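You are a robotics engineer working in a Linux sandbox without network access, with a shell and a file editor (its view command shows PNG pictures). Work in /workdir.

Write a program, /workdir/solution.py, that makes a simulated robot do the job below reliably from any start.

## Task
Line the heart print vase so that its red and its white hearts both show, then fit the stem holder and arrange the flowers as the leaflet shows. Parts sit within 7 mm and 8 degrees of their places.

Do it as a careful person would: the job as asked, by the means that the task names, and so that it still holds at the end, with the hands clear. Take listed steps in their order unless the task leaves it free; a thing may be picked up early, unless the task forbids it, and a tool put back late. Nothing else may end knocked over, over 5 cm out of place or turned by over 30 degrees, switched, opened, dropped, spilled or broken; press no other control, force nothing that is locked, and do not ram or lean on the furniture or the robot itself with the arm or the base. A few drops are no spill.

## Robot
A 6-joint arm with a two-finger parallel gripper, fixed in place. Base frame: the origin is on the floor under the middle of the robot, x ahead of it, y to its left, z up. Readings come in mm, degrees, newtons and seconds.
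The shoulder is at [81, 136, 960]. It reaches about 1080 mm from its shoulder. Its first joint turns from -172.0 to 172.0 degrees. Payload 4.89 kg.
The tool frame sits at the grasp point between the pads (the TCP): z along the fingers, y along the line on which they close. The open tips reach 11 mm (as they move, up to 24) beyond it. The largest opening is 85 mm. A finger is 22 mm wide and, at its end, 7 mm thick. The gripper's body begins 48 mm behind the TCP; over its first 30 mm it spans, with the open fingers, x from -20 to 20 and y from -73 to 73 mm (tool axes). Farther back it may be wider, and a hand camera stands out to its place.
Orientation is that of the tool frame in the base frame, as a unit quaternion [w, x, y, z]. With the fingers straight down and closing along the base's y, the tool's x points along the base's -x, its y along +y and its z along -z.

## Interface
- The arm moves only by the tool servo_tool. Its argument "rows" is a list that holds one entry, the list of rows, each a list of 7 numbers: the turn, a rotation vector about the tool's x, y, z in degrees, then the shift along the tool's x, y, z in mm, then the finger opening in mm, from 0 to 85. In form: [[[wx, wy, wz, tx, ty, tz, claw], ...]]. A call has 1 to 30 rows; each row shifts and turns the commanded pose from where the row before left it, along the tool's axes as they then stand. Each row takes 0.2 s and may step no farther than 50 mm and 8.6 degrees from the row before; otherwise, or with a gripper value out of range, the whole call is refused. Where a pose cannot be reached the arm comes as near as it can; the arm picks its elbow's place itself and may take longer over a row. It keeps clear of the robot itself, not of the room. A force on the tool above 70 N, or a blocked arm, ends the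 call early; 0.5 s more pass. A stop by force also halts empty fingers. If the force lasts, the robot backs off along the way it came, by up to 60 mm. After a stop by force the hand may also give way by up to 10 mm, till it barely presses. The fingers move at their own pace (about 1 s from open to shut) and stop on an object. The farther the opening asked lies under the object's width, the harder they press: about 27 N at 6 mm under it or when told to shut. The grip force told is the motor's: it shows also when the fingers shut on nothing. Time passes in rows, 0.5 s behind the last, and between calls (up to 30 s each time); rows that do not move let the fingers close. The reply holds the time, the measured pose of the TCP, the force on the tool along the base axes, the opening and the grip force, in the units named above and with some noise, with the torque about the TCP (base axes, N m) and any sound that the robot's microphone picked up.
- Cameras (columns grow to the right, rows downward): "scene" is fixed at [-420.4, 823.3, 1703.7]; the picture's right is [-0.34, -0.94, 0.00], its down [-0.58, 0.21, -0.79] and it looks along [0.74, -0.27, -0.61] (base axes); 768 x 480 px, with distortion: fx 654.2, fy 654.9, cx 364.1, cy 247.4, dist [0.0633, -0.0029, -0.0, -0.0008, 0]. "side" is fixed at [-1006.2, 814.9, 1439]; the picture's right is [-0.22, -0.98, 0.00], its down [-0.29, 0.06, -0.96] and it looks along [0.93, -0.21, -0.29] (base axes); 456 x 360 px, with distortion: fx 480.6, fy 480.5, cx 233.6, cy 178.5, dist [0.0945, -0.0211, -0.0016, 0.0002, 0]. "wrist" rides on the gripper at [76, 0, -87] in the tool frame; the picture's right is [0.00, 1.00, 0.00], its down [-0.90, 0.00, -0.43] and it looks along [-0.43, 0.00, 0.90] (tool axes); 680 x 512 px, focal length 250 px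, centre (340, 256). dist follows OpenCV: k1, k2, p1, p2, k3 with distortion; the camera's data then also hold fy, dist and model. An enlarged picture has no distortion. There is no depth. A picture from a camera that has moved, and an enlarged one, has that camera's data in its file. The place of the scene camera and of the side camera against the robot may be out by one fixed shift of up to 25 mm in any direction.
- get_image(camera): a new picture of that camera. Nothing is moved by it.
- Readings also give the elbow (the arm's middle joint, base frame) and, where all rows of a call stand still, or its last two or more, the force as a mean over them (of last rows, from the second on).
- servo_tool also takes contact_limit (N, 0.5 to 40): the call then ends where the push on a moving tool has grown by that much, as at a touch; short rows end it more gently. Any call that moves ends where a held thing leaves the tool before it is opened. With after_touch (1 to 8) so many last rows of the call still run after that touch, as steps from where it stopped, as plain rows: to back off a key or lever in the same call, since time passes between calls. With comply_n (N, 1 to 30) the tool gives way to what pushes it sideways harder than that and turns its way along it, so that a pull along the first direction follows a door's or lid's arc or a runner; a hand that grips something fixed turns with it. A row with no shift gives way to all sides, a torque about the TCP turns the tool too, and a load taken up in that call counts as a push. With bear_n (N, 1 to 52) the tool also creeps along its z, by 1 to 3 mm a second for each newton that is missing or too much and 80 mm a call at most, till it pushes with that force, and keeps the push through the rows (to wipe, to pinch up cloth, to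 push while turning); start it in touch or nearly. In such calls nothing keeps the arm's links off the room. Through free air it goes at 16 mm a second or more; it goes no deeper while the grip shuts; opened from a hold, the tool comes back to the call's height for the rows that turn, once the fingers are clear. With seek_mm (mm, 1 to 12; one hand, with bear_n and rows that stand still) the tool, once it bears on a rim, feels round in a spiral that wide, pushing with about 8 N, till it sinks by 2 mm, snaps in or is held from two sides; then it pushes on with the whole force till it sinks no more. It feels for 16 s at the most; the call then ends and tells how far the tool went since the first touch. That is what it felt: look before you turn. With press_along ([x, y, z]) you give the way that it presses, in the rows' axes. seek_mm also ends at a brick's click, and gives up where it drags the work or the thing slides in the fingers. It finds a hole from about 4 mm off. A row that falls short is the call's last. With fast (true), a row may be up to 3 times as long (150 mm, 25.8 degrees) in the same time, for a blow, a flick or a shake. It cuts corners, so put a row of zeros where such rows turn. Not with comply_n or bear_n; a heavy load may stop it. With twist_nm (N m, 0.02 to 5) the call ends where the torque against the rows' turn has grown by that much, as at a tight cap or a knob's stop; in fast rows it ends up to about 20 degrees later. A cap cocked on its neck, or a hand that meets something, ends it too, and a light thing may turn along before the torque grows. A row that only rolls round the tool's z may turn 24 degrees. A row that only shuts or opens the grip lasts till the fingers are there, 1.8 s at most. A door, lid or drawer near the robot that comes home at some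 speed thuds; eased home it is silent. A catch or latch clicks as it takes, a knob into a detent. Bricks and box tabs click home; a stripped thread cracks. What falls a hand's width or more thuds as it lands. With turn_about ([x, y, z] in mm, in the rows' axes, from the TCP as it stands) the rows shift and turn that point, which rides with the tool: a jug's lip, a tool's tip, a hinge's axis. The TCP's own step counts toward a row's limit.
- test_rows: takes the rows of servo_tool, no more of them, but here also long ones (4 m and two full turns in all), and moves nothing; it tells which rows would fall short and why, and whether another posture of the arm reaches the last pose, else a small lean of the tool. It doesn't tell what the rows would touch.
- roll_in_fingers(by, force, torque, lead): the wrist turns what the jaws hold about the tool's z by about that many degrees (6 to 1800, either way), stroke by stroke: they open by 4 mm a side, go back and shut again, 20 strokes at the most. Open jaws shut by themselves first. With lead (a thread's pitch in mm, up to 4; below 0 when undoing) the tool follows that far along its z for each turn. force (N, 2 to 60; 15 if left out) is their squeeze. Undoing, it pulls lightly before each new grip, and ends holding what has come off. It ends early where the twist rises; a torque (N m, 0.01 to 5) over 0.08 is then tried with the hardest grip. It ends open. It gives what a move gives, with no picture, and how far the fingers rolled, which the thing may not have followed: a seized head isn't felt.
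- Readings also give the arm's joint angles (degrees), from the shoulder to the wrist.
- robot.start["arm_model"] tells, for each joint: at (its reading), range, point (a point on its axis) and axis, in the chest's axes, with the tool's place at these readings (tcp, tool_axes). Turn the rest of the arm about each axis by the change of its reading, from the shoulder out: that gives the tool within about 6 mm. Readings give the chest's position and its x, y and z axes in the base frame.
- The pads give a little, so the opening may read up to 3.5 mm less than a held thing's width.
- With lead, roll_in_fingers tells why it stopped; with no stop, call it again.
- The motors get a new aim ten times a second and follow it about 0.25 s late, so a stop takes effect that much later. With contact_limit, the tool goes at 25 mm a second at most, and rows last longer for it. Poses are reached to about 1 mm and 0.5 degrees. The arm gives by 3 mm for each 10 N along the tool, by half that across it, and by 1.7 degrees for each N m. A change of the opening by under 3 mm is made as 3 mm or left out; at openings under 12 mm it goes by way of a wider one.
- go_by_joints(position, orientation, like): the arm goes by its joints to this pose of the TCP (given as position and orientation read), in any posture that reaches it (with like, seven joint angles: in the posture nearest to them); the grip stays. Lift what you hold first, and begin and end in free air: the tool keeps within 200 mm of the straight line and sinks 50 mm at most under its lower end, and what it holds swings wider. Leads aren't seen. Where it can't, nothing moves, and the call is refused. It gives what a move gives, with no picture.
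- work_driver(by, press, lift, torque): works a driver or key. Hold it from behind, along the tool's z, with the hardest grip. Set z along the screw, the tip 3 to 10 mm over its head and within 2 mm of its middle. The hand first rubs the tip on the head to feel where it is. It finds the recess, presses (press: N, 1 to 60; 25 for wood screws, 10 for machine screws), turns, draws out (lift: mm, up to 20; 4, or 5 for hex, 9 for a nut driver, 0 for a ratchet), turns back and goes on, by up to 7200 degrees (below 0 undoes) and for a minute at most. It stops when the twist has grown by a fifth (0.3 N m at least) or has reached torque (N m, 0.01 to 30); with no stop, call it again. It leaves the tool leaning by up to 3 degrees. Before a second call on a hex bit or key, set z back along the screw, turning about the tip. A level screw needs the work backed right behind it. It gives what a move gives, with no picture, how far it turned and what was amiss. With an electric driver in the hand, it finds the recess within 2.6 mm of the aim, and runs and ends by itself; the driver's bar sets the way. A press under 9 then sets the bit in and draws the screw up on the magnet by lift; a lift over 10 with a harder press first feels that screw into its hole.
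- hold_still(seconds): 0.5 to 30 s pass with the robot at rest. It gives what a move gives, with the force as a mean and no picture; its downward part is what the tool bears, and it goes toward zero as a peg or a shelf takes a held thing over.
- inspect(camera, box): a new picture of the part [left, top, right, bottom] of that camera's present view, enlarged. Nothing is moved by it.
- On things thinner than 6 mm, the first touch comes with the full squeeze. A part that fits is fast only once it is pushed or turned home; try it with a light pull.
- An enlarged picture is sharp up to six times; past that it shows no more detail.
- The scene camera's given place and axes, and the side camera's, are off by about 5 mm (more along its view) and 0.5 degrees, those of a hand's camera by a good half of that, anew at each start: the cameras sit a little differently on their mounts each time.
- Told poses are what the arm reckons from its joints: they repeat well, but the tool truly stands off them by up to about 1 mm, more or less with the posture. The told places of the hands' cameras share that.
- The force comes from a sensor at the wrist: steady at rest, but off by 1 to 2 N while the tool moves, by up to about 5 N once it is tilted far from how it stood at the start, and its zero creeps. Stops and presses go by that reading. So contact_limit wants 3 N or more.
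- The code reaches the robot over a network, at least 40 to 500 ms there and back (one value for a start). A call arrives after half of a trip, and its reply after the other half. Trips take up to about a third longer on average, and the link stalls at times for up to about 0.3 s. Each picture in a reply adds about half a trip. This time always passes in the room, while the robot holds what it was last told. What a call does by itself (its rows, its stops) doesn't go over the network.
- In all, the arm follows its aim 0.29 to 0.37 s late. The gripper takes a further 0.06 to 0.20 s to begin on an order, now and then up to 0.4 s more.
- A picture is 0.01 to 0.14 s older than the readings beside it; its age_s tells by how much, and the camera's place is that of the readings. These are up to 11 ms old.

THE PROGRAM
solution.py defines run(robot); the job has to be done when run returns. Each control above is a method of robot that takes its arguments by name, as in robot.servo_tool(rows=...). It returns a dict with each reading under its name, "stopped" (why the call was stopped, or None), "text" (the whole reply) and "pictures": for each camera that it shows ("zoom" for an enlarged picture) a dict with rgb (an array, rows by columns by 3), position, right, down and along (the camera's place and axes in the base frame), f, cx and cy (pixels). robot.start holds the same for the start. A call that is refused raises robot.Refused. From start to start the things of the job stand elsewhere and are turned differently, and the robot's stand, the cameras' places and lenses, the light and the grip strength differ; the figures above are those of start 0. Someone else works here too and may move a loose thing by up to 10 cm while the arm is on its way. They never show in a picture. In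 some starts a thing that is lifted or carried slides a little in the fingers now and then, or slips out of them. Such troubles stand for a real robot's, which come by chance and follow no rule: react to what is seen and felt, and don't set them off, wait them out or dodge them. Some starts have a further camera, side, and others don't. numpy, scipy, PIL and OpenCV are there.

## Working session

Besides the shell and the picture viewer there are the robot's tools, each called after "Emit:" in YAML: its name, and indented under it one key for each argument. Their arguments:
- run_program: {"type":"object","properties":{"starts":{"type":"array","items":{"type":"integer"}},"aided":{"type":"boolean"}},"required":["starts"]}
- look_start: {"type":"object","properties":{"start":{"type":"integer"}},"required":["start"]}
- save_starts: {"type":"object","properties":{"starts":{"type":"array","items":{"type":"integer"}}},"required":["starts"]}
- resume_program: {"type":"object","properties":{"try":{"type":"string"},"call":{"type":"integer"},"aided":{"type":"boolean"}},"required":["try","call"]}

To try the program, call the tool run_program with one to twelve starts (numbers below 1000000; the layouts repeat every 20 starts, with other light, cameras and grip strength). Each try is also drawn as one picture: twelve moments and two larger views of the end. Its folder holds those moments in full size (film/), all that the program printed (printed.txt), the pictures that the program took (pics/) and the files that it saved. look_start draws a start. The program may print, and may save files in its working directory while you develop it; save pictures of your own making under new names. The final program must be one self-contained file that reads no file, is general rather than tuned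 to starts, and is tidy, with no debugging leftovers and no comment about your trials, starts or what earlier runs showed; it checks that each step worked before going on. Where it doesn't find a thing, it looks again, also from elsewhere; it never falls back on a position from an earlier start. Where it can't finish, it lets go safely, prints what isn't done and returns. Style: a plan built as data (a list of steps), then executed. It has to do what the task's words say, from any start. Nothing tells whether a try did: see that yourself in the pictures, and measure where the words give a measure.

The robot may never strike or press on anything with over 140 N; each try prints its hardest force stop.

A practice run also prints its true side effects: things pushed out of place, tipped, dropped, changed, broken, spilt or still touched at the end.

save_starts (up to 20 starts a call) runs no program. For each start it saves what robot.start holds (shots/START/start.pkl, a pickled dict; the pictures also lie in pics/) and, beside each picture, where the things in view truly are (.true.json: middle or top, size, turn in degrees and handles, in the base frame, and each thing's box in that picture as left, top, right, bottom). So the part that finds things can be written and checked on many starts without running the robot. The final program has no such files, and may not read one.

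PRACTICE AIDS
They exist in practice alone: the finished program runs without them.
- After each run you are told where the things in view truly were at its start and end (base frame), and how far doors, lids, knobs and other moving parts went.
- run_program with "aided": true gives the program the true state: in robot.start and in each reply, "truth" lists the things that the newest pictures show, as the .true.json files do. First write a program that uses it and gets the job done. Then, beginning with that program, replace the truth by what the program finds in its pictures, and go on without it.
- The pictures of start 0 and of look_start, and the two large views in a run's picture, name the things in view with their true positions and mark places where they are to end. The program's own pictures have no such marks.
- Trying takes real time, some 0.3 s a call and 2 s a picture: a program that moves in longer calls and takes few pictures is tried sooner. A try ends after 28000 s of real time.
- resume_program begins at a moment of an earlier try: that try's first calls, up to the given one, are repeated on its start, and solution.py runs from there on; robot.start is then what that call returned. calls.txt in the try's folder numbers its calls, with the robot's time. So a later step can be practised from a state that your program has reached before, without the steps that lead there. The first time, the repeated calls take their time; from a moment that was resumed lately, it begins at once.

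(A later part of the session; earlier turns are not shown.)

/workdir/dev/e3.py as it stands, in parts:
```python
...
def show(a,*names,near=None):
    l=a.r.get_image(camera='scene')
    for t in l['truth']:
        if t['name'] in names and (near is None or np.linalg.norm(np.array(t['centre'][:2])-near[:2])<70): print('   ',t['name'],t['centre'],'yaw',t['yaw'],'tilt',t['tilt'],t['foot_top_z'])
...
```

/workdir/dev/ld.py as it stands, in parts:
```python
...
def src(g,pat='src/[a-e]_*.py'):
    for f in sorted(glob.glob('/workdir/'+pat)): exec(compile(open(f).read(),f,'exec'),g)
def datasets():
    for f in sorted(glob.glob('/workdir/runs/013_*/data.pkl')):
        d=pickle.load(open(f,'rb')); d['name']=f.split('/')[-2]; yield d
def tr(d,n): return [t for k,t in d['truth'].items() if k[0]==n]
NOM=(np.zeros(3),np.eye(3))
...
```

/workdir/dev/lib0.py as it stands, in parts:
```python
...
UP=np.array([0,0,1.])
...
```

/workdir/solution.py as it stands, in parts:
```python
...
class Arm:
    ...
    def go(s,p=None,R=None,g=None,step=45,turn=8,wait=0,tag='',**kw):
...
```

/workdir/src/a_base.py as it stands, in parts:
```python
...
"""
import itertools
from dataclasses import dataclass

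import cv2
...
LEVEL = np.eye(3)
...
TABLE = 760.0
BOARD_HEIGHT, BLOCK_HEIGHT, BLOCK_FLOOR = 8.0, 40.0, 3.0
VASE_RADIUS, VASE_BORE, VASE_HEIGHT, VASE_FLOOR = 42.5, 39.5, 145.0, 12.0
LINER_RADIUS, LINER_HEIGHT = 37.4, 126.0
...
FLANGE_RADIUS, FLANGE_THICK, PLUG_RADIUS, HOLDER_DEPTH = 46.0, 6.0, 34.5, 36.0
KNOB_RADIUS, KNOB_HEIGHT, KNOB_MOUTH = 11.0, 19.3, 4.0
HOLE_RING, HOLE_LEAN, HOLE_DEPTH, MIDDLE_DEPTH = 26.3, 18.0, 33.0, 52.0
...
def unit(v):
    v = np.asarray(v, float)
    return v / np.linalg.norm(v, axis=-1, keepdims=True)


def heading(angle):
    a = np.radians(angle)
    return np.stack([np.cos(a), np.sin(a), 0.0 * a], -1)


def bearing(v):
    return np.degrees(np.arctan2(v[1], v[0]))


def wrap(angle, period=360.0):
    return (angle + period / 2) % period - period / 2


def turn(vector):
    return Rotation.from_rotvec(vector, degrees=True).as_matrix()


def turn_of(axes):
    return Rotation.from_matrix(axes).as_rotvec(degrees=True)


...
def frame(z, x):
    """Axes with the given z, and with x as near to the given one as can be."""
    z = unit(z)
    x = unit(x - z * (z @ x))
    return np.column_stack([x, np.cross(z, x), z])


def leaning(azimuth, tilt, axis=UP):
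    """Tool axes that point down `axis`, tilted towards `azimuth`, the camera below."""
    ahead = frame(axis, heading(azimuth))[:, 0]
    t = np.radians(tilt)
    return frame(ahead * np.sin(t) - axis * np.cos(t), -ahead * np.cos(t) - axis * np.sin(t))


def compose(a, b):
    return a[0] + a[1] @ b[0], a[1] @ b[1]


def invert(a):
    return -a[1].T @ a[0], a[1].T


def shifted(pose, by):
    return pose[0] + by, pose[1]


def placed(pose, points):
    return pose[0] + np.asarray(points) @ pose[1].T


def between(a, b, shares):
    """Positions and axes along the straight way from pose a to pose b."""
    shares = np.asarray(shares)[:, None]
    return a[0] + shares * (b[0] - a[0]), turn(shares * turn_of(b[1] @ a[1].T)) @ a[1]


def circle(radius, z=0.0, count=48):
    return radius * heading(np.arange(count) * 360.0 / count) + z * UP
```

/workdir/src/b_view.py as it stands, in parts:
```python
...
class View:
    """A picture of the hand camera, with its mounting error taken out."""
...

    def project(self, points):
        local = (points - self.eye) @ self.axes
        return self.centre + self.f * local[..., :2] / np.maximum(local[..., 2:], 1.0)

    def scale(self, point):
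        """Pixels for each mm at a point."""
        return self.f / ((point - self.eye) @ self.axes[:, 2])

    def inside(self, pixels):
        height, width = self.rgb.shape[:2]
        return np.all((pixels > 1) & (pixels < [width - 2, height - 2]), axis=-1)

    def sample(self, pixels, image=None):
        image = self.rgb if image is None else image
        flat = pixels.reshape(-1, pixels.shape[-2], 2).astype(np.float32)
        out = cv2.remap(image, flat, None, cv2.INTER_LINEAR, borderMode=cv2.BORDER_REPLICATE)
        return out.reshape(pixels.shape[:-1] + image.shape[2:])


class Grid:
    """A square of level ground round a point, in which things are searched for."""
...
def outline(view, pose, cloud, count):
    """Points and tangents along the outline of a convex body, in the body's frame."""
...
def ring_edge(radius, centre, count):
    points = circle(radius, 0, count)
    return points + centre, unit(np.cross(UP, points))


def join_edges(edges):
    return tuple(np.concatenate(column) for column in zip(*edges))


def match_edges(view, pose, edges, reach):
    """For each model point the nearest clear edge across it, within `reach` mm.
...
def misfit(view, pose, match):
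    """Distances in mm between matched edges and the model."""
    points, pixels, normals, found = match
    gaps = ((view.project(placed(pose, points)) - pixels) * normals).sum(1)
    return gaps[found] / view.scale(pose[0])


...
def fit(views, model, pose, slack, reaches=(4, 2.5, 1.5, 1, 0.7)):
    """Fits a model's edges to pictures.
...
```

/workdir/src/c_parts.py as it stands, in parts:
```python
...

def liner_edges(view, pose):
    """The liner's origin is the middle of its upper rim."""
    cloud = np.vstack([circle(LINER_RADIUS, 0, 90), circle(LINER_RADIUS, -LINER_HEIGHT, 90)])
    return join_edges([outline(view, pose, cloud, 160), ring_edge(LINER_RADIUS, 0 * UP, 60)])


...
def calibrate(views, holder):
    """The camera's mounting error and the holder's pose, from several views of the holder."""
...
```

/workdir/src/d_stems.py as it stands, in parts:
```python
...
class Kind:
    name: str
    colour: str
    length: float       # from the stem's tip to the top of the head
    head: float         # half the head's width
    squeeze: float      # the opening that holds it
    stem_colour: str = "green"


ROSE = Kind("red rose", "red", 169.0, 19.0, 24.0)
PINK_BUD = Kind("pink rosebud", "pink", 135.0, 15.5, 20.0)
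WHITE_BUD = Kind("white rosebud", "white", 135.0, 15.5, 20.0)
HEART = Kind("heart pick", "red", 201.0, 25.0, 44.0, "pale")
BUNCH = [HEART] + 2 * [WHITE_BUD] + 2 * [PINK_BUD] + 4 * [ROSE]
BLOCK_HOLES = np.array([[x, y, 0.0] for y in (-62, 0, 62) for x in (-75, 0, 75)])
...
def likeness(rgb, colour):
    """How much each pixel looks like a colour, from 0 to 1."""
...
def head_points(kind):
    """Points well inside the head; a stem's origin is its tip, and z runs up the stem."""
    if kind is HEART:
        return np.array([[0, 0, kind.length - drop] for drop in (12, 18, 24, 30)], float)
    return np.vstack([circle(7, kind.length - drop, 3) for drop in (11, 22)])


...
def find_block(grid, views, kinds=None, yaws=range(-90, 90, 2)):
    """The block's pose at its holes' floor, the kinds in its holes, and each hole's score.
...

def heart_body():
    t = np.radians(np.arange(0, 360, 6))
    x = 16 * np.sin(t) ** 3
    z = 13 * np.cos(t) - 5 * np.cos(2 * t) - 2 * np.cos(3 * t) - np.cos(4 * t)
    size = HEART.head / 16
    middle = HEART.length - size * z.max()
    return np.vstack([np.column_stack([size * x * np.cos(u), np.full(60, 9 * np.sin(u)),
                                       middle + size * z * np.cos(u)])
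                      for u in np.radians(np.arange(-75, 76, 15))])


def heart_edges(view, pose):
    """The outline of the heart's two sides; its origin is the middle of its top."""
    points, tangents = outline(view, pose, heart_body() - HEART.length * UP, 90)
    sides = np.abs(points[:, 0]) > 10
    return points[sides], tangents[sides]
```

View /workdir/v/a.png

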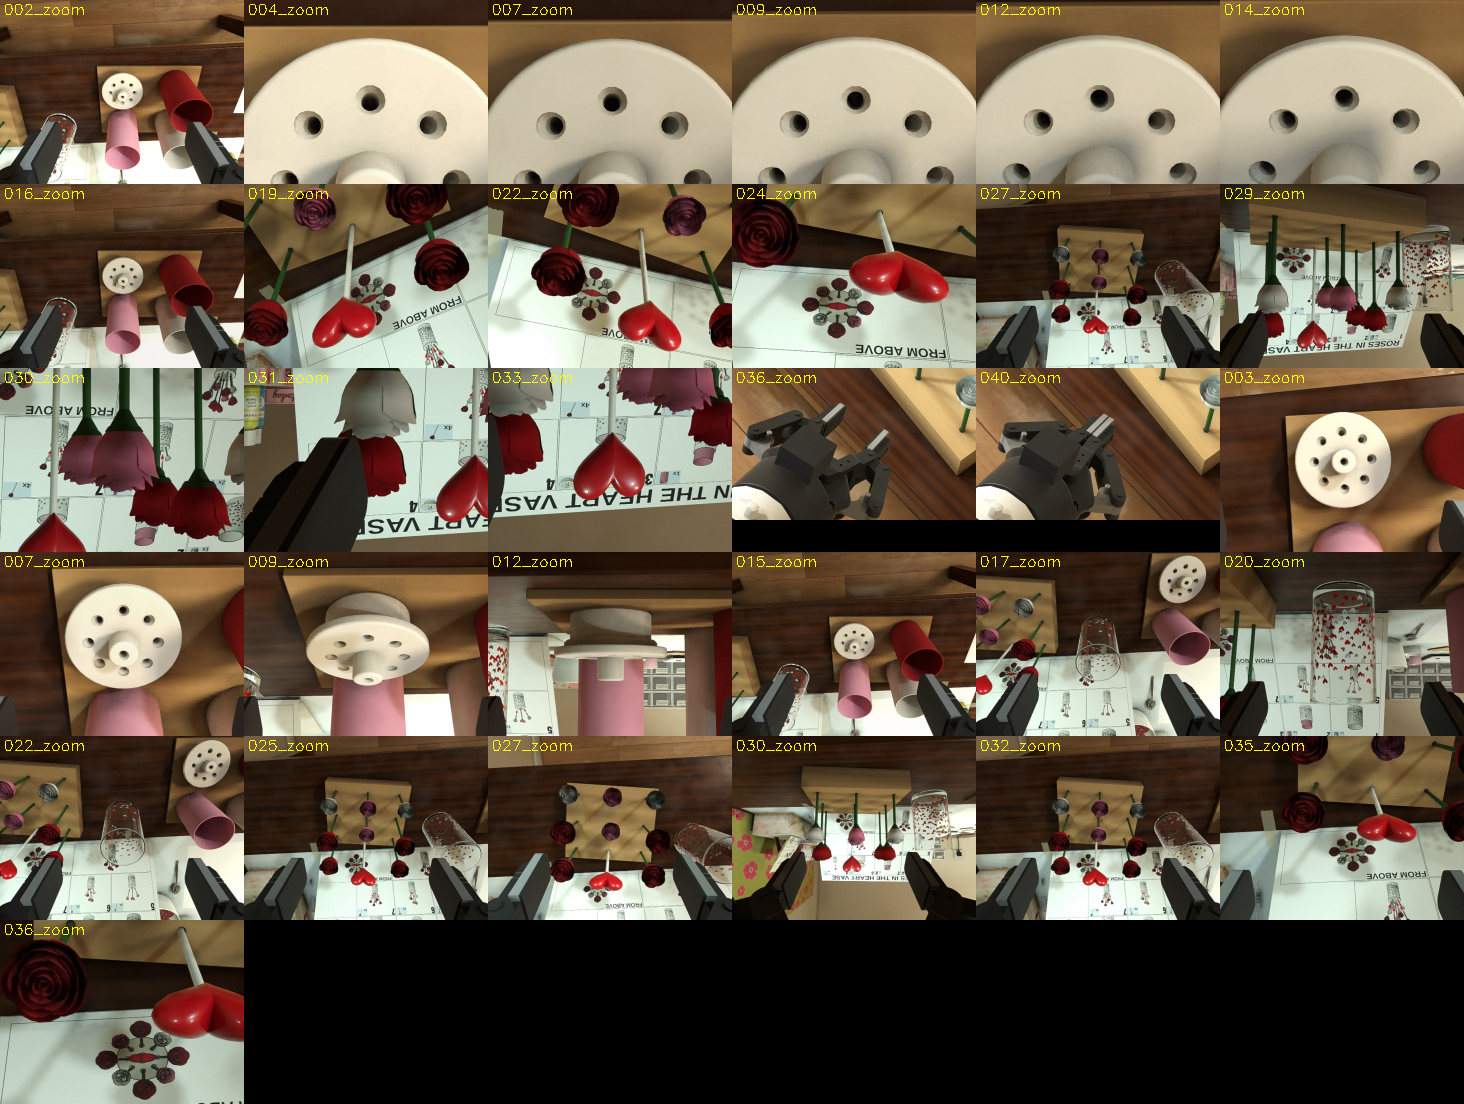

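```bash
cd /workdir && cat > dev/t10.py <<'E'
from ld import *; src(globals())
import json
from scipy.optimize import minimize
def load(f):
    d=json.load(open(f[:-4]+'.json')); d['rgb']=np.ascontiguousarray(cv2.imread(f)[:,:,::-1]); return d
Vs=[View(load(f'/workdir/runs/005_start8/pics/{n}_zoom.png'),NOM,None) for n in('019','022','024','033')]
top=np.array([705,533,964.5]); R0=turn(-52*UP)
# red contours
C=[]
for v in Vs:
    m=(likeness(v.rgb,'red')>.5)&(v.rgb[...,0]>70); lab,n=ndimage.label(m); u=v.project(top-20*UP).astype(int)
    k=np.bincount(lab[u[1]-25:u[1]+25,u[0]-40:u[0]+40].ravel()); k[0]=0
    c=max(cv2.findContours((lab==k.argmax()).astype(np.uint8),cv2.RETR_EXTERNAL,cv2.CHAIN_APPROX_NONE)[0],key=len)
    C.append(c[:,0].astype(float))
ang=np.radians(np.arange(0,360,5)); dirs=np.column_stack([np.cos(ang),np.sin(ang)])
def body(p):
    half,rx,rz,sk,H,z0,ry,e=p
    u=np.radians(np.arange(-80,130,5)); x=rx*np.cos(u)+sk*np.sin(u); z=rz*np.sin(u)-rz; x+=half-x.max()
    o=np.vstack([np.column_stack([x,z]),np.column_stack([-x,z]),[[0,-H]]])
    return np.vstack([np.column_stack([o[:,0]*np.cos(w)**e,np.full(len(o),ry*np.sin(w)),-z0+(o[:,1]+z0)*np.cos(w)**e]) for w in np.radians(np.arange(-80,81,10))])
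def res(x):
    B=body(np.r_[x[:7],1]); P=top+x[7:10]+B@(turn(x[10:13])@R0).T
    r=[((v.project(P)@dirs.T).max(0)-(c@dirs.T).max(0)-.5)/v.scale(top) for v,c in zip(Vs,C)]
    return np.r_[np.concatenate(r),x[7:10]*.05,x[10:13]*.2]
r=least_squares(res,np.r_[25,12,13,0,43,18,9,0,0,0,0,0,0],loss='soft_l1',f_scale=.3,diff_step=1e-3); print(r.x,np.abs(r.fun[:-6]).reshape(4,-1).mean(1))
E
cd dev && time python3 t10.py
```

```text
[24.09 12.   12.84  1.02 41.54 16.09  8.77  0.45  0.42 -1.4   0.19  2.1   0.18] [0.48 0.26 0.29 0.2 ]
real	0m0.494s
user	0m0.655s
sys	0m0.032s
```

```bash
cd /workdir && cat > dev/t9.py <<'E'
from ld import *; src(globals())
D=[]
for d in list(datasets())[:8]:
    m=pickle.load(open(f"/workdir/runs/{d['name']}/mount.pkl",'rb'))
    by=tr(d,'stem block')[0]['yaw']
    S=[View(d[k]['pic'],m,None) for k in ('k0','k1')]
    D.append((S,np.r_[tr(d,'heart pick')[0]['centre'][:2],964.5],by))
def body(p):
    half,rx,rz,sk,H,z0,ry=p
    u=np.radians(np.arange(-80,130,7)); x=rx*np.cos(u)+sk*np.sin(u); z=rz*np.sin(u)-rz; x+=half-x.max()
    o=np.vstack([np.column_stack([x,z]),np.column_stack([-x,z]),[[0,-H]]])
    return np.vstack([np.column_stack([o[:,0]*np.cos(w),np.full(len(o),ry*np.sin(w)),-z0+(o[:,1]+z0)*np.cos(w)]) for w in np.radians(np.arange(-75,81,15))])
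def run(p):
    B=body(p)
    def model(v,pose):
        pts,t=outline(v,pose,B,90); k=(abs(pts[:,0])>4)&((pts[:,2]<-25)|(abs(pts[:,0])>14)); return pts[k],t[k]
    E=[];Y=[];Q=[];P=[]
    for S,top,by in D:
        h,q=fit(S,model,(top,turn(by*UP)),(3,3,1,.5,.5,8),(3,1.5,1))
        E+=[np.mean(np.minimum(np.abs(misfit(v,h,match_edges(v,h,model(v,h),1.5))),1)) for v in S]
        Y.append(bearing(h[1][:,0])-by);Q.append(q);P.append(h[0]-top)
    print(p,np.mean(E).round(3),np.mean(Q).round(2),np.mean(P,0),np.array(Y).round(1))
for p in ([24.1,12,12.8,1,41.5,16,8.8],[24.8,12,13,1,42.5,16,9],[25,12,13,1,43,16,9],[25,12,13,1,44,16,9],[25,13,13,1,44,16,9],[25,12,12,1,44,16,9],[25,12,14,1,44,16,9],[25,12,13,0,44,16,9],[25,12,13,1,44,19,9],[25.4,12,13,1,44,16,9]): run(p)
E
cd dev && time python3 t9.py
```

```text
[24.1, 12, 12.8, 1, 41.5, 16, 8.8] 0.242 0.93 [ 1.47 -0.09 -2.3 ] [-0.   0.9 -1.1 -0.3  2.  -0.3 -0.4  0.7]
[24.8, 12, 13, 1, 42.5, 16, 9] 0.329 0.78 [ 1.27  0.12 -1.96] [-0.9 -1.6 -0.2 -0.9 -1.   2.5 -4.2 -2.2]
[25, 12, 13, 1, 43, 16, 9] 0.369 0.73 [ 1.26  0.4  -1.85] [-2.1 -2.3 -3.7 -2.5 -2.1  3.1 -4.9 -2.9]
[25, 12, 13, 1, 44, 16, 9] 0.366 0.72 [ 1.31  0.77 -1.99] [-3.3 -3.3 -3.7 -3.6 -1.9  2.8 -5.5 -3.3]
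[25, 13, 13, 1, 44, 16, 9] 0.374 0.75 [ 1.35  0.46 -1.84] [-1.5 -2.5 -2.7 -1.9 -1.3  2.6 -4.9 -2.8]
[25, 12, 12, 1, 44, 16, 9] 0.411 0.72 [ 1.16  0.03 -2.31] [-1.5 -1.9 -1.1 -1.8 -1.2  1.6 -4.4 -2.2]
[25, 12, 14, 1, 44, 16, 9] 0.385 0.62 [ 1.48  1.23 -1.56] [-4.7 -3.8 -4.7 -5.7 -2.2  3.6 -6.2 -4. ]
[25, 12, 13, 0, 44, 16, 9] 0.388 0.7 [ 1.21  0.66 -1.41] [-2.3 -3.  -4.3 -2.7 -2.2  2.9 -5.5 -3.5]
[25, 12, 13, 1, 44, 19, 9] 0.362 0.72 [ 1.55  0.86 -1.89] [-3.2 -3.3 -3.6 -3.4 -2.   3.4 -5.4 -3.4]
[25.4, 12, 13, 1, 44, 16, 9] 0.374 0.65 [ 0.98  0.66 -1.63] [-4.9 -4.8 -4.3 -5.9 -2.9  3.5 -6.6 -4.6]
real	0m2.093s
user	0m2.116s
sys	0m0.168s
```

```bash
cd /workdir && cat dev/e1.py; cat runs/007_start8/printed.txt | cut -c1-190 | head -60; cat runs/007_start8/calls.txt | sed -n 1,24p | cut -c1-150
```

```text
def run(robot):
    a=Arm(robot)
    S=robot.start['pictures']['scene']
    def view(P,d,dist,k,fr):
        cam=P+dist*(UP*np.cos(np.radians(d))+fr*np.sin(np.radians(d)))
        p,R=a.campose(cam,P,np.cross(fr,UP)); a.go(p,R); a.zoom(P,k)
    L=np.array([768,588,806.])
    view(L,35,400,6,hd(-125))
    view(L,22,300,6,hd(-125))
    view(L,22,300,6,hd(-170))
    view(L,40,300,6,hd(-140))
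    view(L,35,400,6,hd(-125))
    # gripper outline from the scene camera
    P=np.array([560,450,1080.])
    v=unit(P-S['position'])
    z=unit(np.cross(np.cross(v,-UP),v))
    z=unit(np.cross(v,np.array([1.,0,0])))
    z=z*np.sign(-z[2])
    print(v,z)
    for x in (-v,np.cross(z,v)*np.sign(-np.cross(z,v)[0])):
        R=frame(z,x); a.go(P,R,g=40,wait=3); a.zoom(P-z*70,1.3,'scene')
    a.go(P,frame(z,-v),g=4,wait=4); a.zoom(P-z*70,1.3,'scene')
    a.go(P,frame(z,-v),g=85,wait=4); a.zoom(P-z*70,1.3,'scene')
 t 2.5 p [394.5, 748.9, 1015.2] err [ 0.08 -0.14  0.61] ae [-0.1   0.2   0.04] F [0.4, 0.5, -0.1] T [-0.06, 0.04, 0.04] gap 85.2 0.0 stop None 
 t 4.1 p [417.5, 782.0, 934.4] err [ 0.14  0.19 -0.19] ae [ 0.07  0.16 -0.05] F [1.1, 0.8, -0.4] T [-0.1, 0.12, 0.07] gap 85.2 0.0 stop None 
 t 6.2 p [417.5, 781.8, 894.2] err [ 0.14 -0.01 -0.39] ae [ 0.07  0.16 -0.05] F [1.0, 0.5, 0.1] T [-0.08, 0.12, 0.07] gap 85.2 0.0 stop None 
grip72 t 8.5 p [417.5, 781.8, 894.7] err [ 0.14 -0.01  0.11] ae [ 0.07  0.16 -0.05] F [1.0, 0.6, 0.7] T [-0.06, 0.11, 0.06] gap 72.8 1.4 stop None 
 t 10.6 p [417.3, 781.8, 914.3] err [-0.06 -0.01 -0.29] ae [ 0.07  0.16 -0.05] F [0.6, 0.4, -0.7] T [-0.03, 0.06, 0.02] gap 72.8 1.7 stop None 
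 t 12.4 p [394.4, 749.0, 1044.8] err [-0.02 -0.04  0.21] ae [ 0.07  0.16 -0.05] F [0.9, 0.6, -0.5] T [-0.06, 0.1, 0.04] gap 72.8 1.3 stop None 
    pink card liner [398.0, 755.0, 981.0] yaw -47.0 tilt 0 [918.0, 1045.0]
 t 15.8 p [550.0, 671.2, 1043.9] err [0.07 0.06 0.31] ae [ 0.21 -0.   -0.04] F [0.9, 0.2, -0.5] T [-0.01, 0.09, 0.06] gap 72.8 1.8 stop None 
    pink card liner [554.0, 676.0, 981.0] yaw -53.0 tilt 0 [917.0, 1044.0]
in1 t 19.9 p [549.9, 671.4, 1016.4] err [-0.03  0.26 -0.19] ae [ 0.2  -0.25 -0.09] F [0.8, 0.4, -0.1] T [-0.05, 0.1, 0.07] gap 72.8 1.5 stop None 
in2 t 24.5 p [550.1, 670.5, 926.5] err [ 0.17 -0.64 -0.09] ae [ 0.2  -0.25 -0.09] F [0.7, 0.7, 0.3] T [-0.12, 0.1, 0.04] gap 72.8 1.5 stop None 
open t 27.4 p [550.1, 670.6, 926.7] err [ 0.17 -0.54  0.11] ae [ 0.2  -0.25 -0.09] F [1.2, 1.1, 0.3] T [-0.15, 0.16, 0.06] gap 85.2 0.1 stop None 
 t 28.8 p [550.1, 671.0, 987.0] err [ 0.17 -0.14  0.41] ae [ 0.15 -0.15 -0.08] F [0.6, 1.1, 0.3] T [-0.16, 0.07, 0.01] gap 85.2 0.0 stop None 
    heart print vase [554.0, 676.0, 833.0] yaw 59.0 tilt 0 [760.0, 905.0]
    pink card liner [555.0, 675.0, 835.0] yaw -52.0 tilt 0 [772.0, 899.0]
 t 31.6 p [335.4, 709.4, 972.8] err [-0.38 -0.1  -0.05] ae [ 0.23 -0.4  -0.1 ] F [1.2, 0.1, -0.1] T [-0.01, 0.14, 0.07] gap 40.4 0.1 stop None 
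 t 33.3 p [335.8, 709.4, 863.2] err [ 0.02 -0.1   0.35] ae [ 0.02 -0.24  0.  ] F [0.9, 0.3, 0.1] T [-0.05, 0.09, 0.05] gap 40.4 0.1 stop None 
 t 34.7 p [335.9, 709.6, 832.6] err [ 0.12  0.1  -0.25] ae [-0.02 -0.13  0.01] F [0.7, 0.4, 0.5] T [-0.07, 0.09, 0.05] gap 40.4 0.1 stop None 
grip t 37.5 p [335.9, 709.6, 832.9] err [0.12 0.1  0.05] ae [-0.02 -0.13  0.01] F [0.3, 0.2, 0.3] T [-0.04, 0.04, 0.04] gap 21.6 32.1 stop None 
 t 39.7 p [335.7, 709.5, 853.4] err [-0.08  0.    0.55] ae [-0.02 -0.13  0.01] F [0.9, 0.1, -1.0] T [0.0, 0.09, 0.04] gap 21.6 31.5 stop None 
 t 41.6 p [335.7, 709.2, 1003.2] err [-0.08 -0.3   0.35] ae [-0.07 -0.   -0.02] F [0.5, 0.2, -0.9] T [-0.03, 0.05, 0.02] gap 21.6 31.8 stop None 
    stem holder [343.0, 716.0, 966.0] yaw -48.0 tilt 0 [938.0, 994.0]
 t 45.1 p [545.8, 669.6, 981.9] err [-1.33  0.47  0.05] ae [ 0.11 -0.23  0.07] F [0.4, 0.0, -1.0] T [0.01, 0.03, 0.06] gap 21.6 31.9 stop None 
    stem holder [552.0, 676.0, 945.0] yaw -45.0 tilt 0 [917.0, 973.0]
in1 t 49.3 p [545.5, 669.9, 960.1] err [-1.63  0.77 22.25] ae [-0.05 -0.15  0.01] F [0.6, 0.6, -0.4] T [-0.11, 0.07, 0.02] gap 21.6 32.0 stop stopped in row 1: the force on the tool changed 
 t 53.0 p [546.7, 669.0, 960.4] err [ 1.2 -0.9  0.3] ae [ 0.16 -0.08  0.06] F [0.5, 0.2, 0.1] T [-0.03, 0.05, 0.05] gap 40.4 0.1 stop None 
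 t 54.5 p [546.9, 668.8, 1020.7] err [ 1.4 -1.1  0.6] ae [ 0.02  0.01 -0.1 ] F [1.0, 0.3, -0.2] T [-0.05, 0.1, 0.05] gap 40.4 0.0 stop None 
    heart print vase [554.0, 676.0, 833.0] yaw 59.0 tilt 0 [760.0, 905.0]
    pink card liner [554.0, 676.0, 836.0] yaw -52.0 tilt 1 [772.0, 900.0]
    stem holder [556.0, 676.0, 915.0] yaw -45.0 tilt 15 [871.0, 959.0]
 t 57.2 p [546.9, 668.3, 1080.6] err [ 1.4 -1.6  0.5] ae [ 0.16 -0.08  0.06] F [0.7, 0.6, -0.2] T [-0.08, 0.08, 0.04] gap 40.4 0.1 stop None 
 t 59.4 p [703.2, 528.7, 1038.9] err [ 1.53 -1.7  -0.16] ae [ 0.1   0.37 -0.17] F [0.5, 0.6, 0.3] T [-0.09, 0.06, 0.02] gap 70.4 0.1 stop None 
 t 61.3 p [702.5, 528.7, 959.2] err [ 0.83 -1.7   0.14] ae [ 0.01  0.22 -0.1 ] F [0.5, 0.0, 0.2] T [0.0, 0.08, 0.06] gap 70.4 0.0 stop None 
grip t 63.7 p [702.4, 528.6, 959.3] err [ 0.73 -1.8   0.24] ae [ 0.03  0.23 -0.2 ] F [0.8, 0.3, 0.5] T [-0.05, 0.11, 0.06] gap 49.6 18.9 stop None 
 t 66.4 p [702.4, 528.6, 1009.0] err [ 0.73 -1.8  -0.06] ae [ 0.1   0.37 -0.17] F [0.3, 0.2, -0.2] T [-0.03, 0.02, 0.03] gap 49.6 18.8 stop None 
    heart pick [705.0, 533.0, 913.0] yaw -52.0 tilt 1 [812.0, 1014.0]
 t 68.9 p [681.0, 507.0, 1149.7] err [ 0.54 -2.18  0.64] ae [ 0.1   0.37 -0.17] F [0.6, 0.3, -0.2] T [-0.04, 0.06, 0.03] gap 49.6 18.5 stop None 
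 t 71.8 p [552.0, 671.3, 1133.5] err [ 0.99 -1.71  0.44] ae [0.01 0.   0.04] F [0.9, 0.0, 0.2] T [0.01, 0.1, 0.07] gap 49.6 18.7 stop None 
    heart pick [553.0, 674.0, 1038.0] yaw -44.0 tilt 2 [937.0, 1139.0]
in t 76.3 p [552.7, 670.8, 1108.2] err [ 1.69 -2.21 40.14] ae [0.01 0.   0.04] F [1.2, 0.3, 1.4] T [0.0, 0.12, 0.07] gap 49.6 18.4 stop stopped in row 2: the force on the tool changed by as 
    heart pick [551.0, 671.0, 1013.0] yaw -44.0 tilt 5 [912.0, 1114.0]
 t 80.1 p [551.7, 671.8, 1108.2] err [-1.  1.  0.] ae [0. 0. 0.] F [1.2, 0.4, 0.4] T [-0.05, 0.15, 0.07] gap 70.0 0.1 stop None 
 t 81.5 p [537.7, 657.5, 1158.1] err [-0.86  0.84 -0.1 ] ae [0. 0. 0.] F [0.6, 0.4, 0.0] T [-0.05, 0.07, 0.04] gap 70.0 0.1 stop None 
    stem holder [554.0, 677.0, 903.0] yaw -44.0 tilt 0 [875.0, 931.0]
    heart pick [694.0, 615.0, 766.0] yaw -128.0 tilt 88 [751.0, 781.0]
1 2.5 s servo_tool
2 4.1 s servo_tool
3 4.5 s get_image
4 6.2 s servo_tool
5 8.5 s servo_tool
6 8.9 s inspect
7 10.6 s servo_tool
8 12.4 s servo_tool
9 12.8 s get_image
10 13.5 s inspect
11 15.8 s servo_tool
12 16.2 s inspect
13 16.9 s inspect
14 17.5 s get_image
15 19.9 s servo_tool
16 24.5 s servo_tool
17 25.0 s inspect
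18 27.4 s servo_tool
19 28.8 s servo_tool
20 29.2 s get_image
21 31.6 s servo_tool
22 33.3 s servo_tool
23 34.7 s servo_tool
24 37.5 s servo_tool
```

```bash
cd /workdir && python3 - <<'E'
s=open('src/d_stems.py').read()
s=s[:s.index('def heart_body')]
s=s.replace('''    squeeze: float      # the opening that holds it
    stem_colour: str = "green"
''','''    squeeze: float      # the opening that holds it
    hold: float = 12.0  # how far below its top it is held
    stem_colour: str = "green"

    @property
    def bare(self):
        return self.length - 58
''').replace('44.0, "pale")','44.0, 15.0, "pale")')
s+='''def heart_body():
    """A puffed heart, from the middle of its top."""
    u = np.radians(np.arange(-80, 130, 7))
    lobe = np.column_stack([12 + 12 * np.cos(u) + np.sin(u), 0 * u, 12.8 * np.sin(u) + 3.2])
    rim = np.vstack([lobe, lobe * [-1, 1, 1], [[0, 0, -25.5]]])
    return np.vstack([rim * np.cos(w) + [0, 8.8 * np.sin(w), -17.5]
                      for w in np.radians(np.arange(-75, 76, 15))])


def heart_edges(view, pose):
    points, tangents = outline(view, pose, heart_body(), 90)
    out = np.abs(points[:, 0])
    keep = (out > 14) | ((out > 4) & (points[:, 2] < -25))
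    return points[keep], tangents[keep]


def trace(view, stem, kind, end, swing):
    """Follows a stem from its neck to where it ends in the picture.

    `end` is how far from the tip it should end, `swing` how far that end may be off.
    Gives the end and the neck, both on the plane through the supposed stem that faces
    the camera, and the share of the stem that was seen.
    """
    tip, axis = stem[0], stem[1][:, 2]
    side = unit(np.cross(axis, view.eye - tip))
    step, last = 0.25, kind.bare if kind.stem_colour == "green" else end + 60
    along = np.arange(end - 1.7 * swing - 5, last, step)
    across = np.arange(-swing - 12, swing + 12.01, step)
    strip = view.sample(view.project(tip + along[:, None, None] * axis + across[:, None] * side),
                        likeness(view.rgb, kind.stem_colour))
    core = ndimage.uniform_filter1d(strip, 15, axis=1)
    ridge = core - 0.5 * (np.roll(core, 16, 1) + np.roll(core, -16, 1))

    def columns(at_end, at_head, rows):
        share = (along[rows] - end) / (kind.length - kind.hold - end)
        offsets = np.multiply.outer(at_end, 1 - share) + np.multiply.outer(at_head, share)
        return np.clip(np.round((offsets - across[0]) / step).astype(int), 0, len(across) - 1)

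    at_end, at_head = np.meshgrid(np.arange(-swing, swing + 0.1, step), np.arange(-5, 5.1, step))
    rows = np.flatnonzero(along > end + 3)[::5]
    score = ridge[rows, columns(at_end, at_head, rows)].mean(-1)
    best = np.unravel_index(ndimage.gaussian_filter(score, 1).argmax(), score.shape)
    at_end, at_head = at_end[best], at_head[best]

    rows = np.arange(len(along))
    line = columns(at_end, at_head, rows)
    middle = ndimage.uniform_filter1d(strip, 7, axis=1)[rows, line]
    level = np.percentile(middle[along > end], 75 if kind.stem_colour == "green" else 30)
    on = np.minimum(middle, level) * (ridge[rows, line] > 0.05 * level)
    first = np.cumsum(on - 0.5 * level).argmin()
    seen = float(np.mean(on[first:] > max(0.5 * level, 0.2))) * (0 < first < len(along) - 80)
    head = tip + (kind.length - kind.hold) * axis + at_head * side
    return tip + along[first] * axis + across[line[first]] * side, head, seen


def ray_to_plane(view, point, origin, normal):
    ray = point - view.eye
    return view.eye + ray * ((origin - view.eye) @ normal) / (ray @ normal)


def ray_to_sphere(view, point, centre, radius):
    """The far point where the line of sight through `point` meets a sphere."""
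    ray = unit(point - view.eye)
    nearest = view.eye + ray * ((centre - view.eye) @ ray)
    return nearest + ray * np.sqrt(max(radius ** 2 - np.sum((nearest - centre) ** 2), 0))
'''
open('src/d_stems.py','w').write(s)
E
cat > src/e_arm.py <<'E'
# ---------------------------------------------------------------- the arm

class Trouble(Exception):
    """Something did not go as it should; the step may be tried again."""


class Slipped(Trouble):
    """The held thing has left the fingers."""


def finger_reach(opening):
    """How far the finger tips stand beyond the tool's origin."""
    return np.interp(opening, [20, 40, 60, 75, 85], [24, 23, 20, 15.5, 11])


def hand_boxes(opening):
    """Fingers, body, wrist and camera as boxes in the hand, for y >= 0: low and high corners."""
    tip, y = finger_reach(opening), opening / 2
    return np.array([
        [(-11, y, tip - 38), (11, y + 8, tip)],
        [(-14, y, tip - 52), (14, y + 22, tip - 37)],
        [(-20, -70, -65), (20, y / 2 + 48, tip - 46)],
        [(-20, -70, -92), (20, 68, -52)],
        [(-38, -70, -170), (38, 42, -98)],
        [(-60, -70, -300), (60, 60, -170)],
        [(-55, -70, -123), (-30, 14, -81)],
        [(64, -70, -118), (100, 14, -82)],
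        [(36, -70, -128), (70, 7, -100)]], np.float32).transpose(1, 0, 2)


NO_BALLS = np.zeros((0, 4))


def balls(points, radius):
    points = np.reshape(points, (-1, 3))
    return np.column_stack([points, np.full(len(points), radius)])


def balls_at(pose, shape):
    return np.column_stack([placed(pose, shape[:, :3]), shape[:, 3]])


def tube_balls(radius, height):
    """A cylinder that hangs from its origin."""
    return np.vstack([balls(circle(radius - 7, z, 16), 8) for z in (-6, 6 - height)]
                     + [balls(circle(radius / 2.2, -7, 6), 8)]
                     + [balls(z * UP, radius) for z in np.arange(-radius, radius - height, -25)])


def holder_balls():
    return np.vstack([balls(circle(41, -4, 16), 6), balls(circle(22, -7, 8), 8),
                      balls(circle(27, 8 - HOLDER_DEPTH, 12), 9), balls(9 * UP, 13)])


def stem_balls(kind):
    stick = balls(np.arange(2, kind.length - 30, 9)[:, None] * UP, 2.5)
    if kind is HEART:
        lobes = [[x, 0, kind.length - drop]
                 for x, drop in ((15, 12), (-15, 12), (0, 15), (8, 24), (-8, 24), (0, 33))]
        return np.vstack([stick, balls(lobes, 10)])
    return np.vstack([stick, balls((kind.length - kind.head + 3) * UP, kind.head),
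                      balls((kind.length - 30) * UP, 11)])


def room(positions, axes, opening, obstacles, held=NO_BALLS):
    """For each pose of the tool, the least distance from the hand and its load to the obstacles."""
    near = np.linalg.norm(obstacles[:, None, :3] - positions[::3], axis=-1).min(1) < 360
    obstacles = obstacles[near]
    local = np.float32((obstacles[:, :3] - positions[:, None]) @ axes)[:, :, None]
    to_load = np.linalg.norm(local - np.float32(held[:, :3]), axis=-1) - held[:, 3]
    local[..., 1] = np.abs(local[..., 1])
    low, high = hand_boxes(opening)
    outside = np.maximum(low - local, local - high)
    to_hand = np.linalg.norm(np.maximum(outside, 0), axis=-1) + np.minimum(outside.max(-1), 0)
    gaps = np.concatenate([to_hand, to_load], -1).min(-1) - obstacles[:, 3]
    return gaps.min(-1, initial=100.0)


def lowest(positions, axes, opening, held=NO_BALLS):
    """For each pose of the tool, the height of the lowest point of the hand and its load."""
    low, high = hand_boxes(opening)
    up = axes[:, 2]
    hand = np.minimum(up[:, None, ::2] * low[:, ::2], up[:, None, ::2] * high[:, ::2]).sum(-1)
    hand -= np.abs(up[:, 1:2]) * high[:, 1]
    load = up @ held[:, :3].T - held[:, 3]
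    return positions[:, 2] + np.hstack([hand, load]).min(1)


class Arm:
    """Straight moves, the grip and the hand camera."""

    def __init__(self, robot):
        self.robot = robot
        self.opening = 85.0
        self.mount = np.zeros(3), LEVEL
        self.read(robot.start)
        picture = robot.get_image(camera="wrist")["pictures"]["wrist"]
        self.lens = View(picture, self.mount, self.pose)
        self.camera = compose(invert(self.pose), self.lens.told)
        model = robot.start["arm_model"]
        point, axis = np.array(model["point"], float), np.array(model["axis"], float)
        self.shoulder = point[0] + robot.start["chest position"]
        self.side_step = (point[6] - point[0]) @ axis[1]
        self.tool_length = np.linalg.norm(model["tcp"] - point[5]) ** 2
        self.wrist_length = abs((point[6] - point[4]) @ axis[5])
        self.tool_length = abs((model["tcp"] - point[5]) @ axis[6])
        self.length = sum(np.linalg.norm(np.cross(point[b] - point[a], axis[1]))
                          for a, b in ((1, 3), (3, 4)))

    def read(self, reply):
        w, x, y, z = reply["orientation"]
        self.pose = np.array(reply["position"], float), Rotation.from_quat([x, y, z, w]).as_matrix()
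        self.gap, self.force = reply["finger_gap"], np.array(reply["force"], float)

    def spare_reach(self, positions, axes):
        """How much farther the arm could stretch at each pose; below zero where it can't go."""
        wrist = positions - self.tool_length * axes[..., 2] - self.shoulder
        out = np.maximum(np.hypot(wrist[..., 0], wrist[..., 1]), self.side_step + 1)
        side = heading(90 + np.degrees(np.arctan2(wrist[..., 1], wrist[..., 0])
                                       - np.arcsin(self.side_step / out)))
        link = unit(np.cross(axes[..., 2], side))
        stretch = np.linalg.norm(wrist - self.side_step * side - self.wrist_length * link, axis=-1)
        sound = (np.abs((axes[..., 2] * side).sum(-1)) < 0.95) & ((axes[..., 0] * link).sum(-1) < 0.97)
        return np.where(sound, self.length - stretch, -100.0)

    def send(self, rows, **options):
        """Runs rows, and tells whether they ended at a touch."""
        for first in range(0, len(rows), 30):
            batch = [[*map(float, row), float(self.opening)] for row in rows[first:first + 30]]
            reply = self.robot.servo_tool(rows=[batch], **options)
            self.read(reply)
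            stopped = reply["stopped"]
            if stopped and "left the tool" in stopped:
                raise Slipped("it slipped out of the fingers")
            if stopped and "contact_limit" in options:
                return True
            if stopped or any(name.startswith("out of reach") for name in reply):
                raise Trouble(f"the arm did not get there ({stopped or 'out of reach'})")
        return False

    def move(self, *poses, step=40.0, **options):
        rows, at = [], self.pose
        for pose in poses:
            count = int(max(np.linalg.norm(pose[0] - at[0]) / step,
                            np.linalg.norm(turn_of(pose[1] @ at[1].T)) / 7)) + 1
            for after in zip(*between(at, pose, np.arange(1, count + 1) / count)):
                shift, axes = compose(invert(at), after)
                rows.append([*turn_of(axes), *shift])
                at = after
        return self.send(rows, **options)

    def shift(self, by, **options):
        return self.move(shifted(self.pose, by), **options)

    def feel(self, by, force=3.0, step=4.0):
        """Shifts gently, and tells whether something was touched on the way."""
        return self.shift(by, step=step, contact_limit=force)

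    def settle(self, pose, point=(0, 0, 0)):
        """Goes to a pose so that a point of the hand ends as near to its place as can be."""
        for _ in range(2):
            if np.linalg.norm(turn_of(pose[1] @ self.pose[1].T)) > 0.6:
                self.move(pose, step=20)
        for _ in range(4):
            error = placed(pose, point) - placed(self.pose, point)
            if np.linalg.norm(error) < 0.5:
                break
            self.shift(error, step=20)

    def grip(self, opening):
        self.opening = min(opening, 85.0)
        self.send([np.zeros(6)] * 3)

    def eye_pose(self, tool):
        return compose(compose(tool, self.camera), self.mount)

    def look(self, points):
        """An enlarged picture of the part of the hand camera's view that holds the points."""
        self.lens.eye, self.lens.axes = self.eye_pose(self.pose)
        whole = np.array(self.lens.rgb.shape[1::-1])
        pixels = np.clip(self.lens.project(points), 0, whole)
        low, high = pixels.min(0), pixels.max(0)
        size = whole * np.clip(((high - low) / whole).max(), 1 / 6, 1)
        corner = np.clip((low + high - size) / 2, 0, whole - size)
        box = [int(round(edge)) for edge in (*corner, *(corner + size))]
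        picture = self.robot.inspect(camera="wrist", box=box)["pictures"]["zoom"]
        return View(picture, self.mount, self.pose)

    def viewpoint(self, target, azimuth, tilt, distance):
        """The tool's pose from which the camera has the target well clear of the fingers."""
        axes = leaning(azimuth, tilt)
        sight = unit(axes @ self.camera[1] @ [0, -0.12, 1])
        return target - distance * sight - axes @ self.camera[0], axes

    def route(self, goal, obstacles, held):
        """Poses to pass on a short, clear way to the goal."""
        def leeway(a, b):
            count = int(np.linalg.norm(a[0] - b[0]) / 12 + np.linalg.norm(turn_of(a[1] @ b[1].T)) / 4)
            way = between(a, b, np.linspace(0, 1, count + 2))
            if self.spare_reach(*way).min() < least_reach:
                return -100.0
            return min(room(*way, self.opening, obstacles, held).min(),
                       lowest(*way, self.opening, held).min() - TABLE - BLOCK_HEIGHT)

        def exits(end, margin):
            needed = min(margin, leeway(end, end) - 1)
            out = heading(bearing(end[0]))
            ways = [shifted(end, up * UP - back * out + aside * np.cross(UP, out))
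                    for up in (0, 35, 75, 125, 190) for back in (0, 45, 110, 200)
                    for aside in (0, -60, 60)]
            return [way for way in ways if leeway(way, way) >= margin and leeway(end, way) >= needed]

        start = self.pose
        least_reach = min(8.0, self.spare_reach(*start) - 1)
        for margin in (18.0, 9.0, 4.0):
            if leeway(start, goal) >= min(margin, leeway(start, start) - 0.5, leeway(goal, goal) - 0.5):
                return [goal]
            pairs = sorted(itertools.product(exits(start, margin), exits(goal, margin)),
                           key=lambda via: np.linalg.norm(
                               np.diff([start[0], via[0][0], via[1][0], goal[0]], axis=0), axis=1).sum())
            for first, second in pairs[:60] + pairs[60::12]:
                if leeway(first, second) >= margin:
                    return [first, second, goal]
        raise Trouble("no clear way was found")
E
sed -i '/self.tool_length = np.linalg.norm(model/d' src/e_arm.py
cat > src/f_job.py <<'E'
# ---------------------------------------------------------------- the job

@dataclass
class Part:
    """The vase, the liner or the holder: how to find it, and where it was last seen."""
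    name: str
    edges: object
    guesses: object
    shape: np.ndarray
    height: float       # of its origin while it stands where it was laid out
    good: float         # the share of its edges that a true fit shows
    pose: tuple = None


@dataclass(eq=False)
class Stem:
    kind: Kind
    pose: tuple
    source: int = None  # its hole in the block, while it is there


@dataclass
class Hole:
    mouth: np.ndarray
    axis: np.ndarray
    depth: float

    @classmethod
    def of(cls, holder, angle):
        """The hole at an angle from the heart's long axis; None for the middle one."""
        if angle is None:
            return cls(placed(holder, KNOB_HEIGHT * UP), holder[1][:, 2], MIDDLE_DEPTH)
        lean = np.radians(HOLE_LEAN)
        return cls(placed(holder, HOLE_RING * heading(angle)),
                   holder[1] @ (np.sin(lean) * heading(angle) + np.cos(lean) * UP), HOLE_DEPTH)

    def stem_pose(self, across, height=None):
        """A stem's pose with its tip so far above the mouth, or else fully home."""
        height = -self.depth if height is None else height
        return self.mouth + height * self.axis, frame(self.axis, across)


def grasp_pose(stem, kind, azimuth, lean):
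    axes = leaning(azimuth, lean, stem[1][:, 2])
    return placed(stem, (kind.length - kind.hold) * UP) - 12 * axes[:, 2], axes


def around(centre, radius):
    return centre + radius * np.vstack([LEVEL, -LEVEL])


def sweep(poses, by, count=4):
    """All positions and axes that the poses pass while they shift by a vector."""
    shares = np.linspace(0, 1, count)[:, None]
    return (np.concatenate([position + shares * by for position, _ in poses]),
            np.repeat([axes for _, axes in poses], count, 0))


class Job:
    def __init__(self, robot):
        self.robot, self.arm = robot, Arm(robot)
        on_board = TABLE + BOARD_HEIGHT
        self.vase = Part("vase", vase_edges, partial(rim_guesses, radius=VASE_RADIUS - 1.5),
                         tube_balls(VASE_RADIUS, VASE_HEIGHT), TABLE + VASE_HEIGHT, 0.35)
        self.liner = Part("pink liner", liner_edges, partial(rim_guesses, radius=LINER_RADIUS),
                          tube_balls(LINER_RADIUS, LINER_HEIGHT), on_board + LINER_HEIGHT, 0.45)
        self.holder = Part("stem holder", holder_edges, holder_guesses, holder_balls(),
                           on_board + HOLDER_DEPTH, 0.45)
        self.spare_liners, self.stems, self.block = [], [], None
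        self.held, self.in_hand = None, None

    # ---- moving about

    def obstacles(self, without=None):
        things = [t for t in (self.vase, self.liner, self.holder, *self.stems)
                  if t.pose is not None and t is not without and t is not self.held]
        return np.vstack([balls_at(t.pose, self.shape(t)) for t in things]
                         + [balls_at(pose, self.liner.shape) for pose in self.spare_liners])

    @staticmethod
    def shape(thing):
        return stem_balls(thing.kind) if isinstance(thing, Stem) else thing.shape

    def load(self):
        return balls_at(self.in_hand, self.shape(self.held)) if self.held else NO_BALLS

    def travel(self, goal, opening=None):
        if opening is not None and abs(opening - self.arm.opening) > 1:
            if room(*sweep([self.arm.pose], 0, 1), opening, self.obstacles())[0] > 5:
                self.arm.opening = opening
        self.arm.move(*self.arm.route(goal, self.obstacles(), self.load()))
        if opening is not None and abs(opening - self.arm.gap) > 2:
            self.arm.grip(opening)

    def view(self, target, radius, side=0.0, tilt=20.0, distance=270.0):
        """Goes where the camera has a target in sight, as near to the wish as can be, and looks."""
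        for more, less, farther in itertools.product((0, 10, 20, 30), (1, 0.5, 0), (0, 60)):
            pose = self.arm.viewpoint(target, bearing(target) + side * less, tilt + more,
                                      distance + farther)
            if (self.arm.spare_reach(*pose) > 12
                    and room(*sweep([pose], 0, 1), 85, self.obstacles())[0] > 20):
                self.travel(pose, 85)
                return self.arm.look(around(target, radius))
        raise Trouble("there is no place to look from")

    def overview(self, attempt=0):
        """Wide pictures from high above the place that the scene camera is aimed at."""
        scene = self.robot.get_image(camera="scene")["pictures"]["scene"]
        eye, along = np.array(scene["position"]), np.array(scene["along"])
        middle = bearing(eye + along * (TABLE - eye[2]) / along[2]) + 12 + (0, -7, 7)[attempt % 3]
        views = []
        for azimuth in middle + np.array([-17, 0, 17]):
            pose = (660 - 40 * (attempt % 3)) * heading(azimuth) + (TABLE + 400) * UP, leaning(azimuth, 15)
            if self.vase.pose is None:
                self.arm.move(pose)
            else:
                self.travel(pose, 85)
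            views.append(self.arm.look(around(800 * heading(azimuth) + (TABLE + 60) * UP, 330)))
        return Grid(830 * heading(middle), 450, 2.0), views

    # ---- finding things

    def is_pink(self, views, pose):
        points = placed(pose, np.vstack([circle(18, z, 8) for z in (-20, -50, -80)]))
        shares = [likeness(v.sample(v.project(points)), "pink")[v.inside(v.project(points))]
                  for v in views]
        return np.append(np.concatenate(shares), 0).mean() > 0.5

    def spot(self, part, grid, views):
        """Takes the likeliest place of a part in wide pictures as its own, if there is one."""
        for guess in part.guesses(grid, views, part.height, count=5):
            if part is not self.liner or self.is_pink(views, guess):
                part.pose = self.like_before(part, guess)
                return

    def like_before(self, part, pose):
        """The holder's holes repeat every 45 degrees; this keeps each hole's name."""
        if part is self.holder and part.pose is not None:
            steps = np.round(turn_of(part.pose[1] @ pose[1].T)[2] / 45)
            return pose[0], pose[1] @ turn(45 * steps * UP)
        return pose

    def refit(self, part, views):
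        """Measures a part in close pictures, and tells whether it was there."""
        guesses = part.guesses(Grid(part.pose[0], 45, 0.8), views, part.height, count=1)
        slack = (3, 3, 0.5, 0.1, 0.1, 3 if part is self.holder else 0.01)
        start = np.append(part.pose[0][:2], part.height), part.pose[1]
        fits = [fit(views, part.edges, self.like_before(part, guess), slack, (2, 1.2, 0.8))
                for guess in [start] + guesses]
        pose, quality = max(fits, key=lambda found: found[1])
        if quality < part.good or (part is self.liner and not self.is_pink(views, pose)):
            return False
        part.pose = pose
        return True

    def find(self, part):
        """Measures a part from close by, and searches for it if it isn't where it was."""
        for attempt in range(4):
            if attempt:
                self.spot(part, *self.overview(attempt - 1))
            target = part.pose[0] - 30 * UP * (part is self.liner)
            if self.refit(part, [self.view(target, 110 if part is self.liner else 70)]):
                return
        raise Trouble(f"the {part.name} was not found")

    def find_stems(self):
        """Measures the block of stems from two sides, and searches for it if need be."""
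        waiting = [stem for stem in self.stems if stem.source is not None]
        known = {stem.source: stem.kind for stem in waiting}
        for attempt in range(4):
            if attempt:
                grid, views = self.overview(attempt - 1)
                self.place_stems(*find_block(grid, views, known, self.block_yaws())[:2])
            middle = self.block[0] + 110 * UP
            views = [self.view(middle, 190, side, 30, 330) for side in (-12, 33)]
            pose, kinds, scores = find_block(Grid(middle, 240, 1.5), views, known, self.block_yaws())
            if min(scores.values()) > 0.1 and np.mean(list(scores.values())) > 0.35:
                self.place_stems(pose, kinds)
                return
        raise Trouble("the stems were not found in their block")

    def block_yaws(self):
        return bearing(self.block[1][:, 0]) + np.array(sorted(range(-45, 46), key=abs))

    def place_stems(self, block, kinds):
        self.block = block
        if not self.stems:
            self.stems = [Stem(kind, None, hole) for hole, kind in kinds.items()]
        for stem in self.stems:
            if stem.source is not None:
                stem.pose = placed(block, BLOCK_HOLES[stem.source]), block[1]

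    def survey(self):
        """Finds the kit, and the camera's mounting error from four views of the holder."""
        for attempt in range(4):
            grid, views = self.overview(attempt)
            for part in (self.vase, self.liner, self.holder):
                self.spot(part, grid, views)
            if any(part.pose is None for part in (self.vase, self.liner, self.holder)):
                continue
            self.stems = []
            self.place_stems(*find_block(grid, views)[:2])
            self.spare_liners = [
                pose for pose in self.liner.guesses(grid, views, self.liner.height, count=8)
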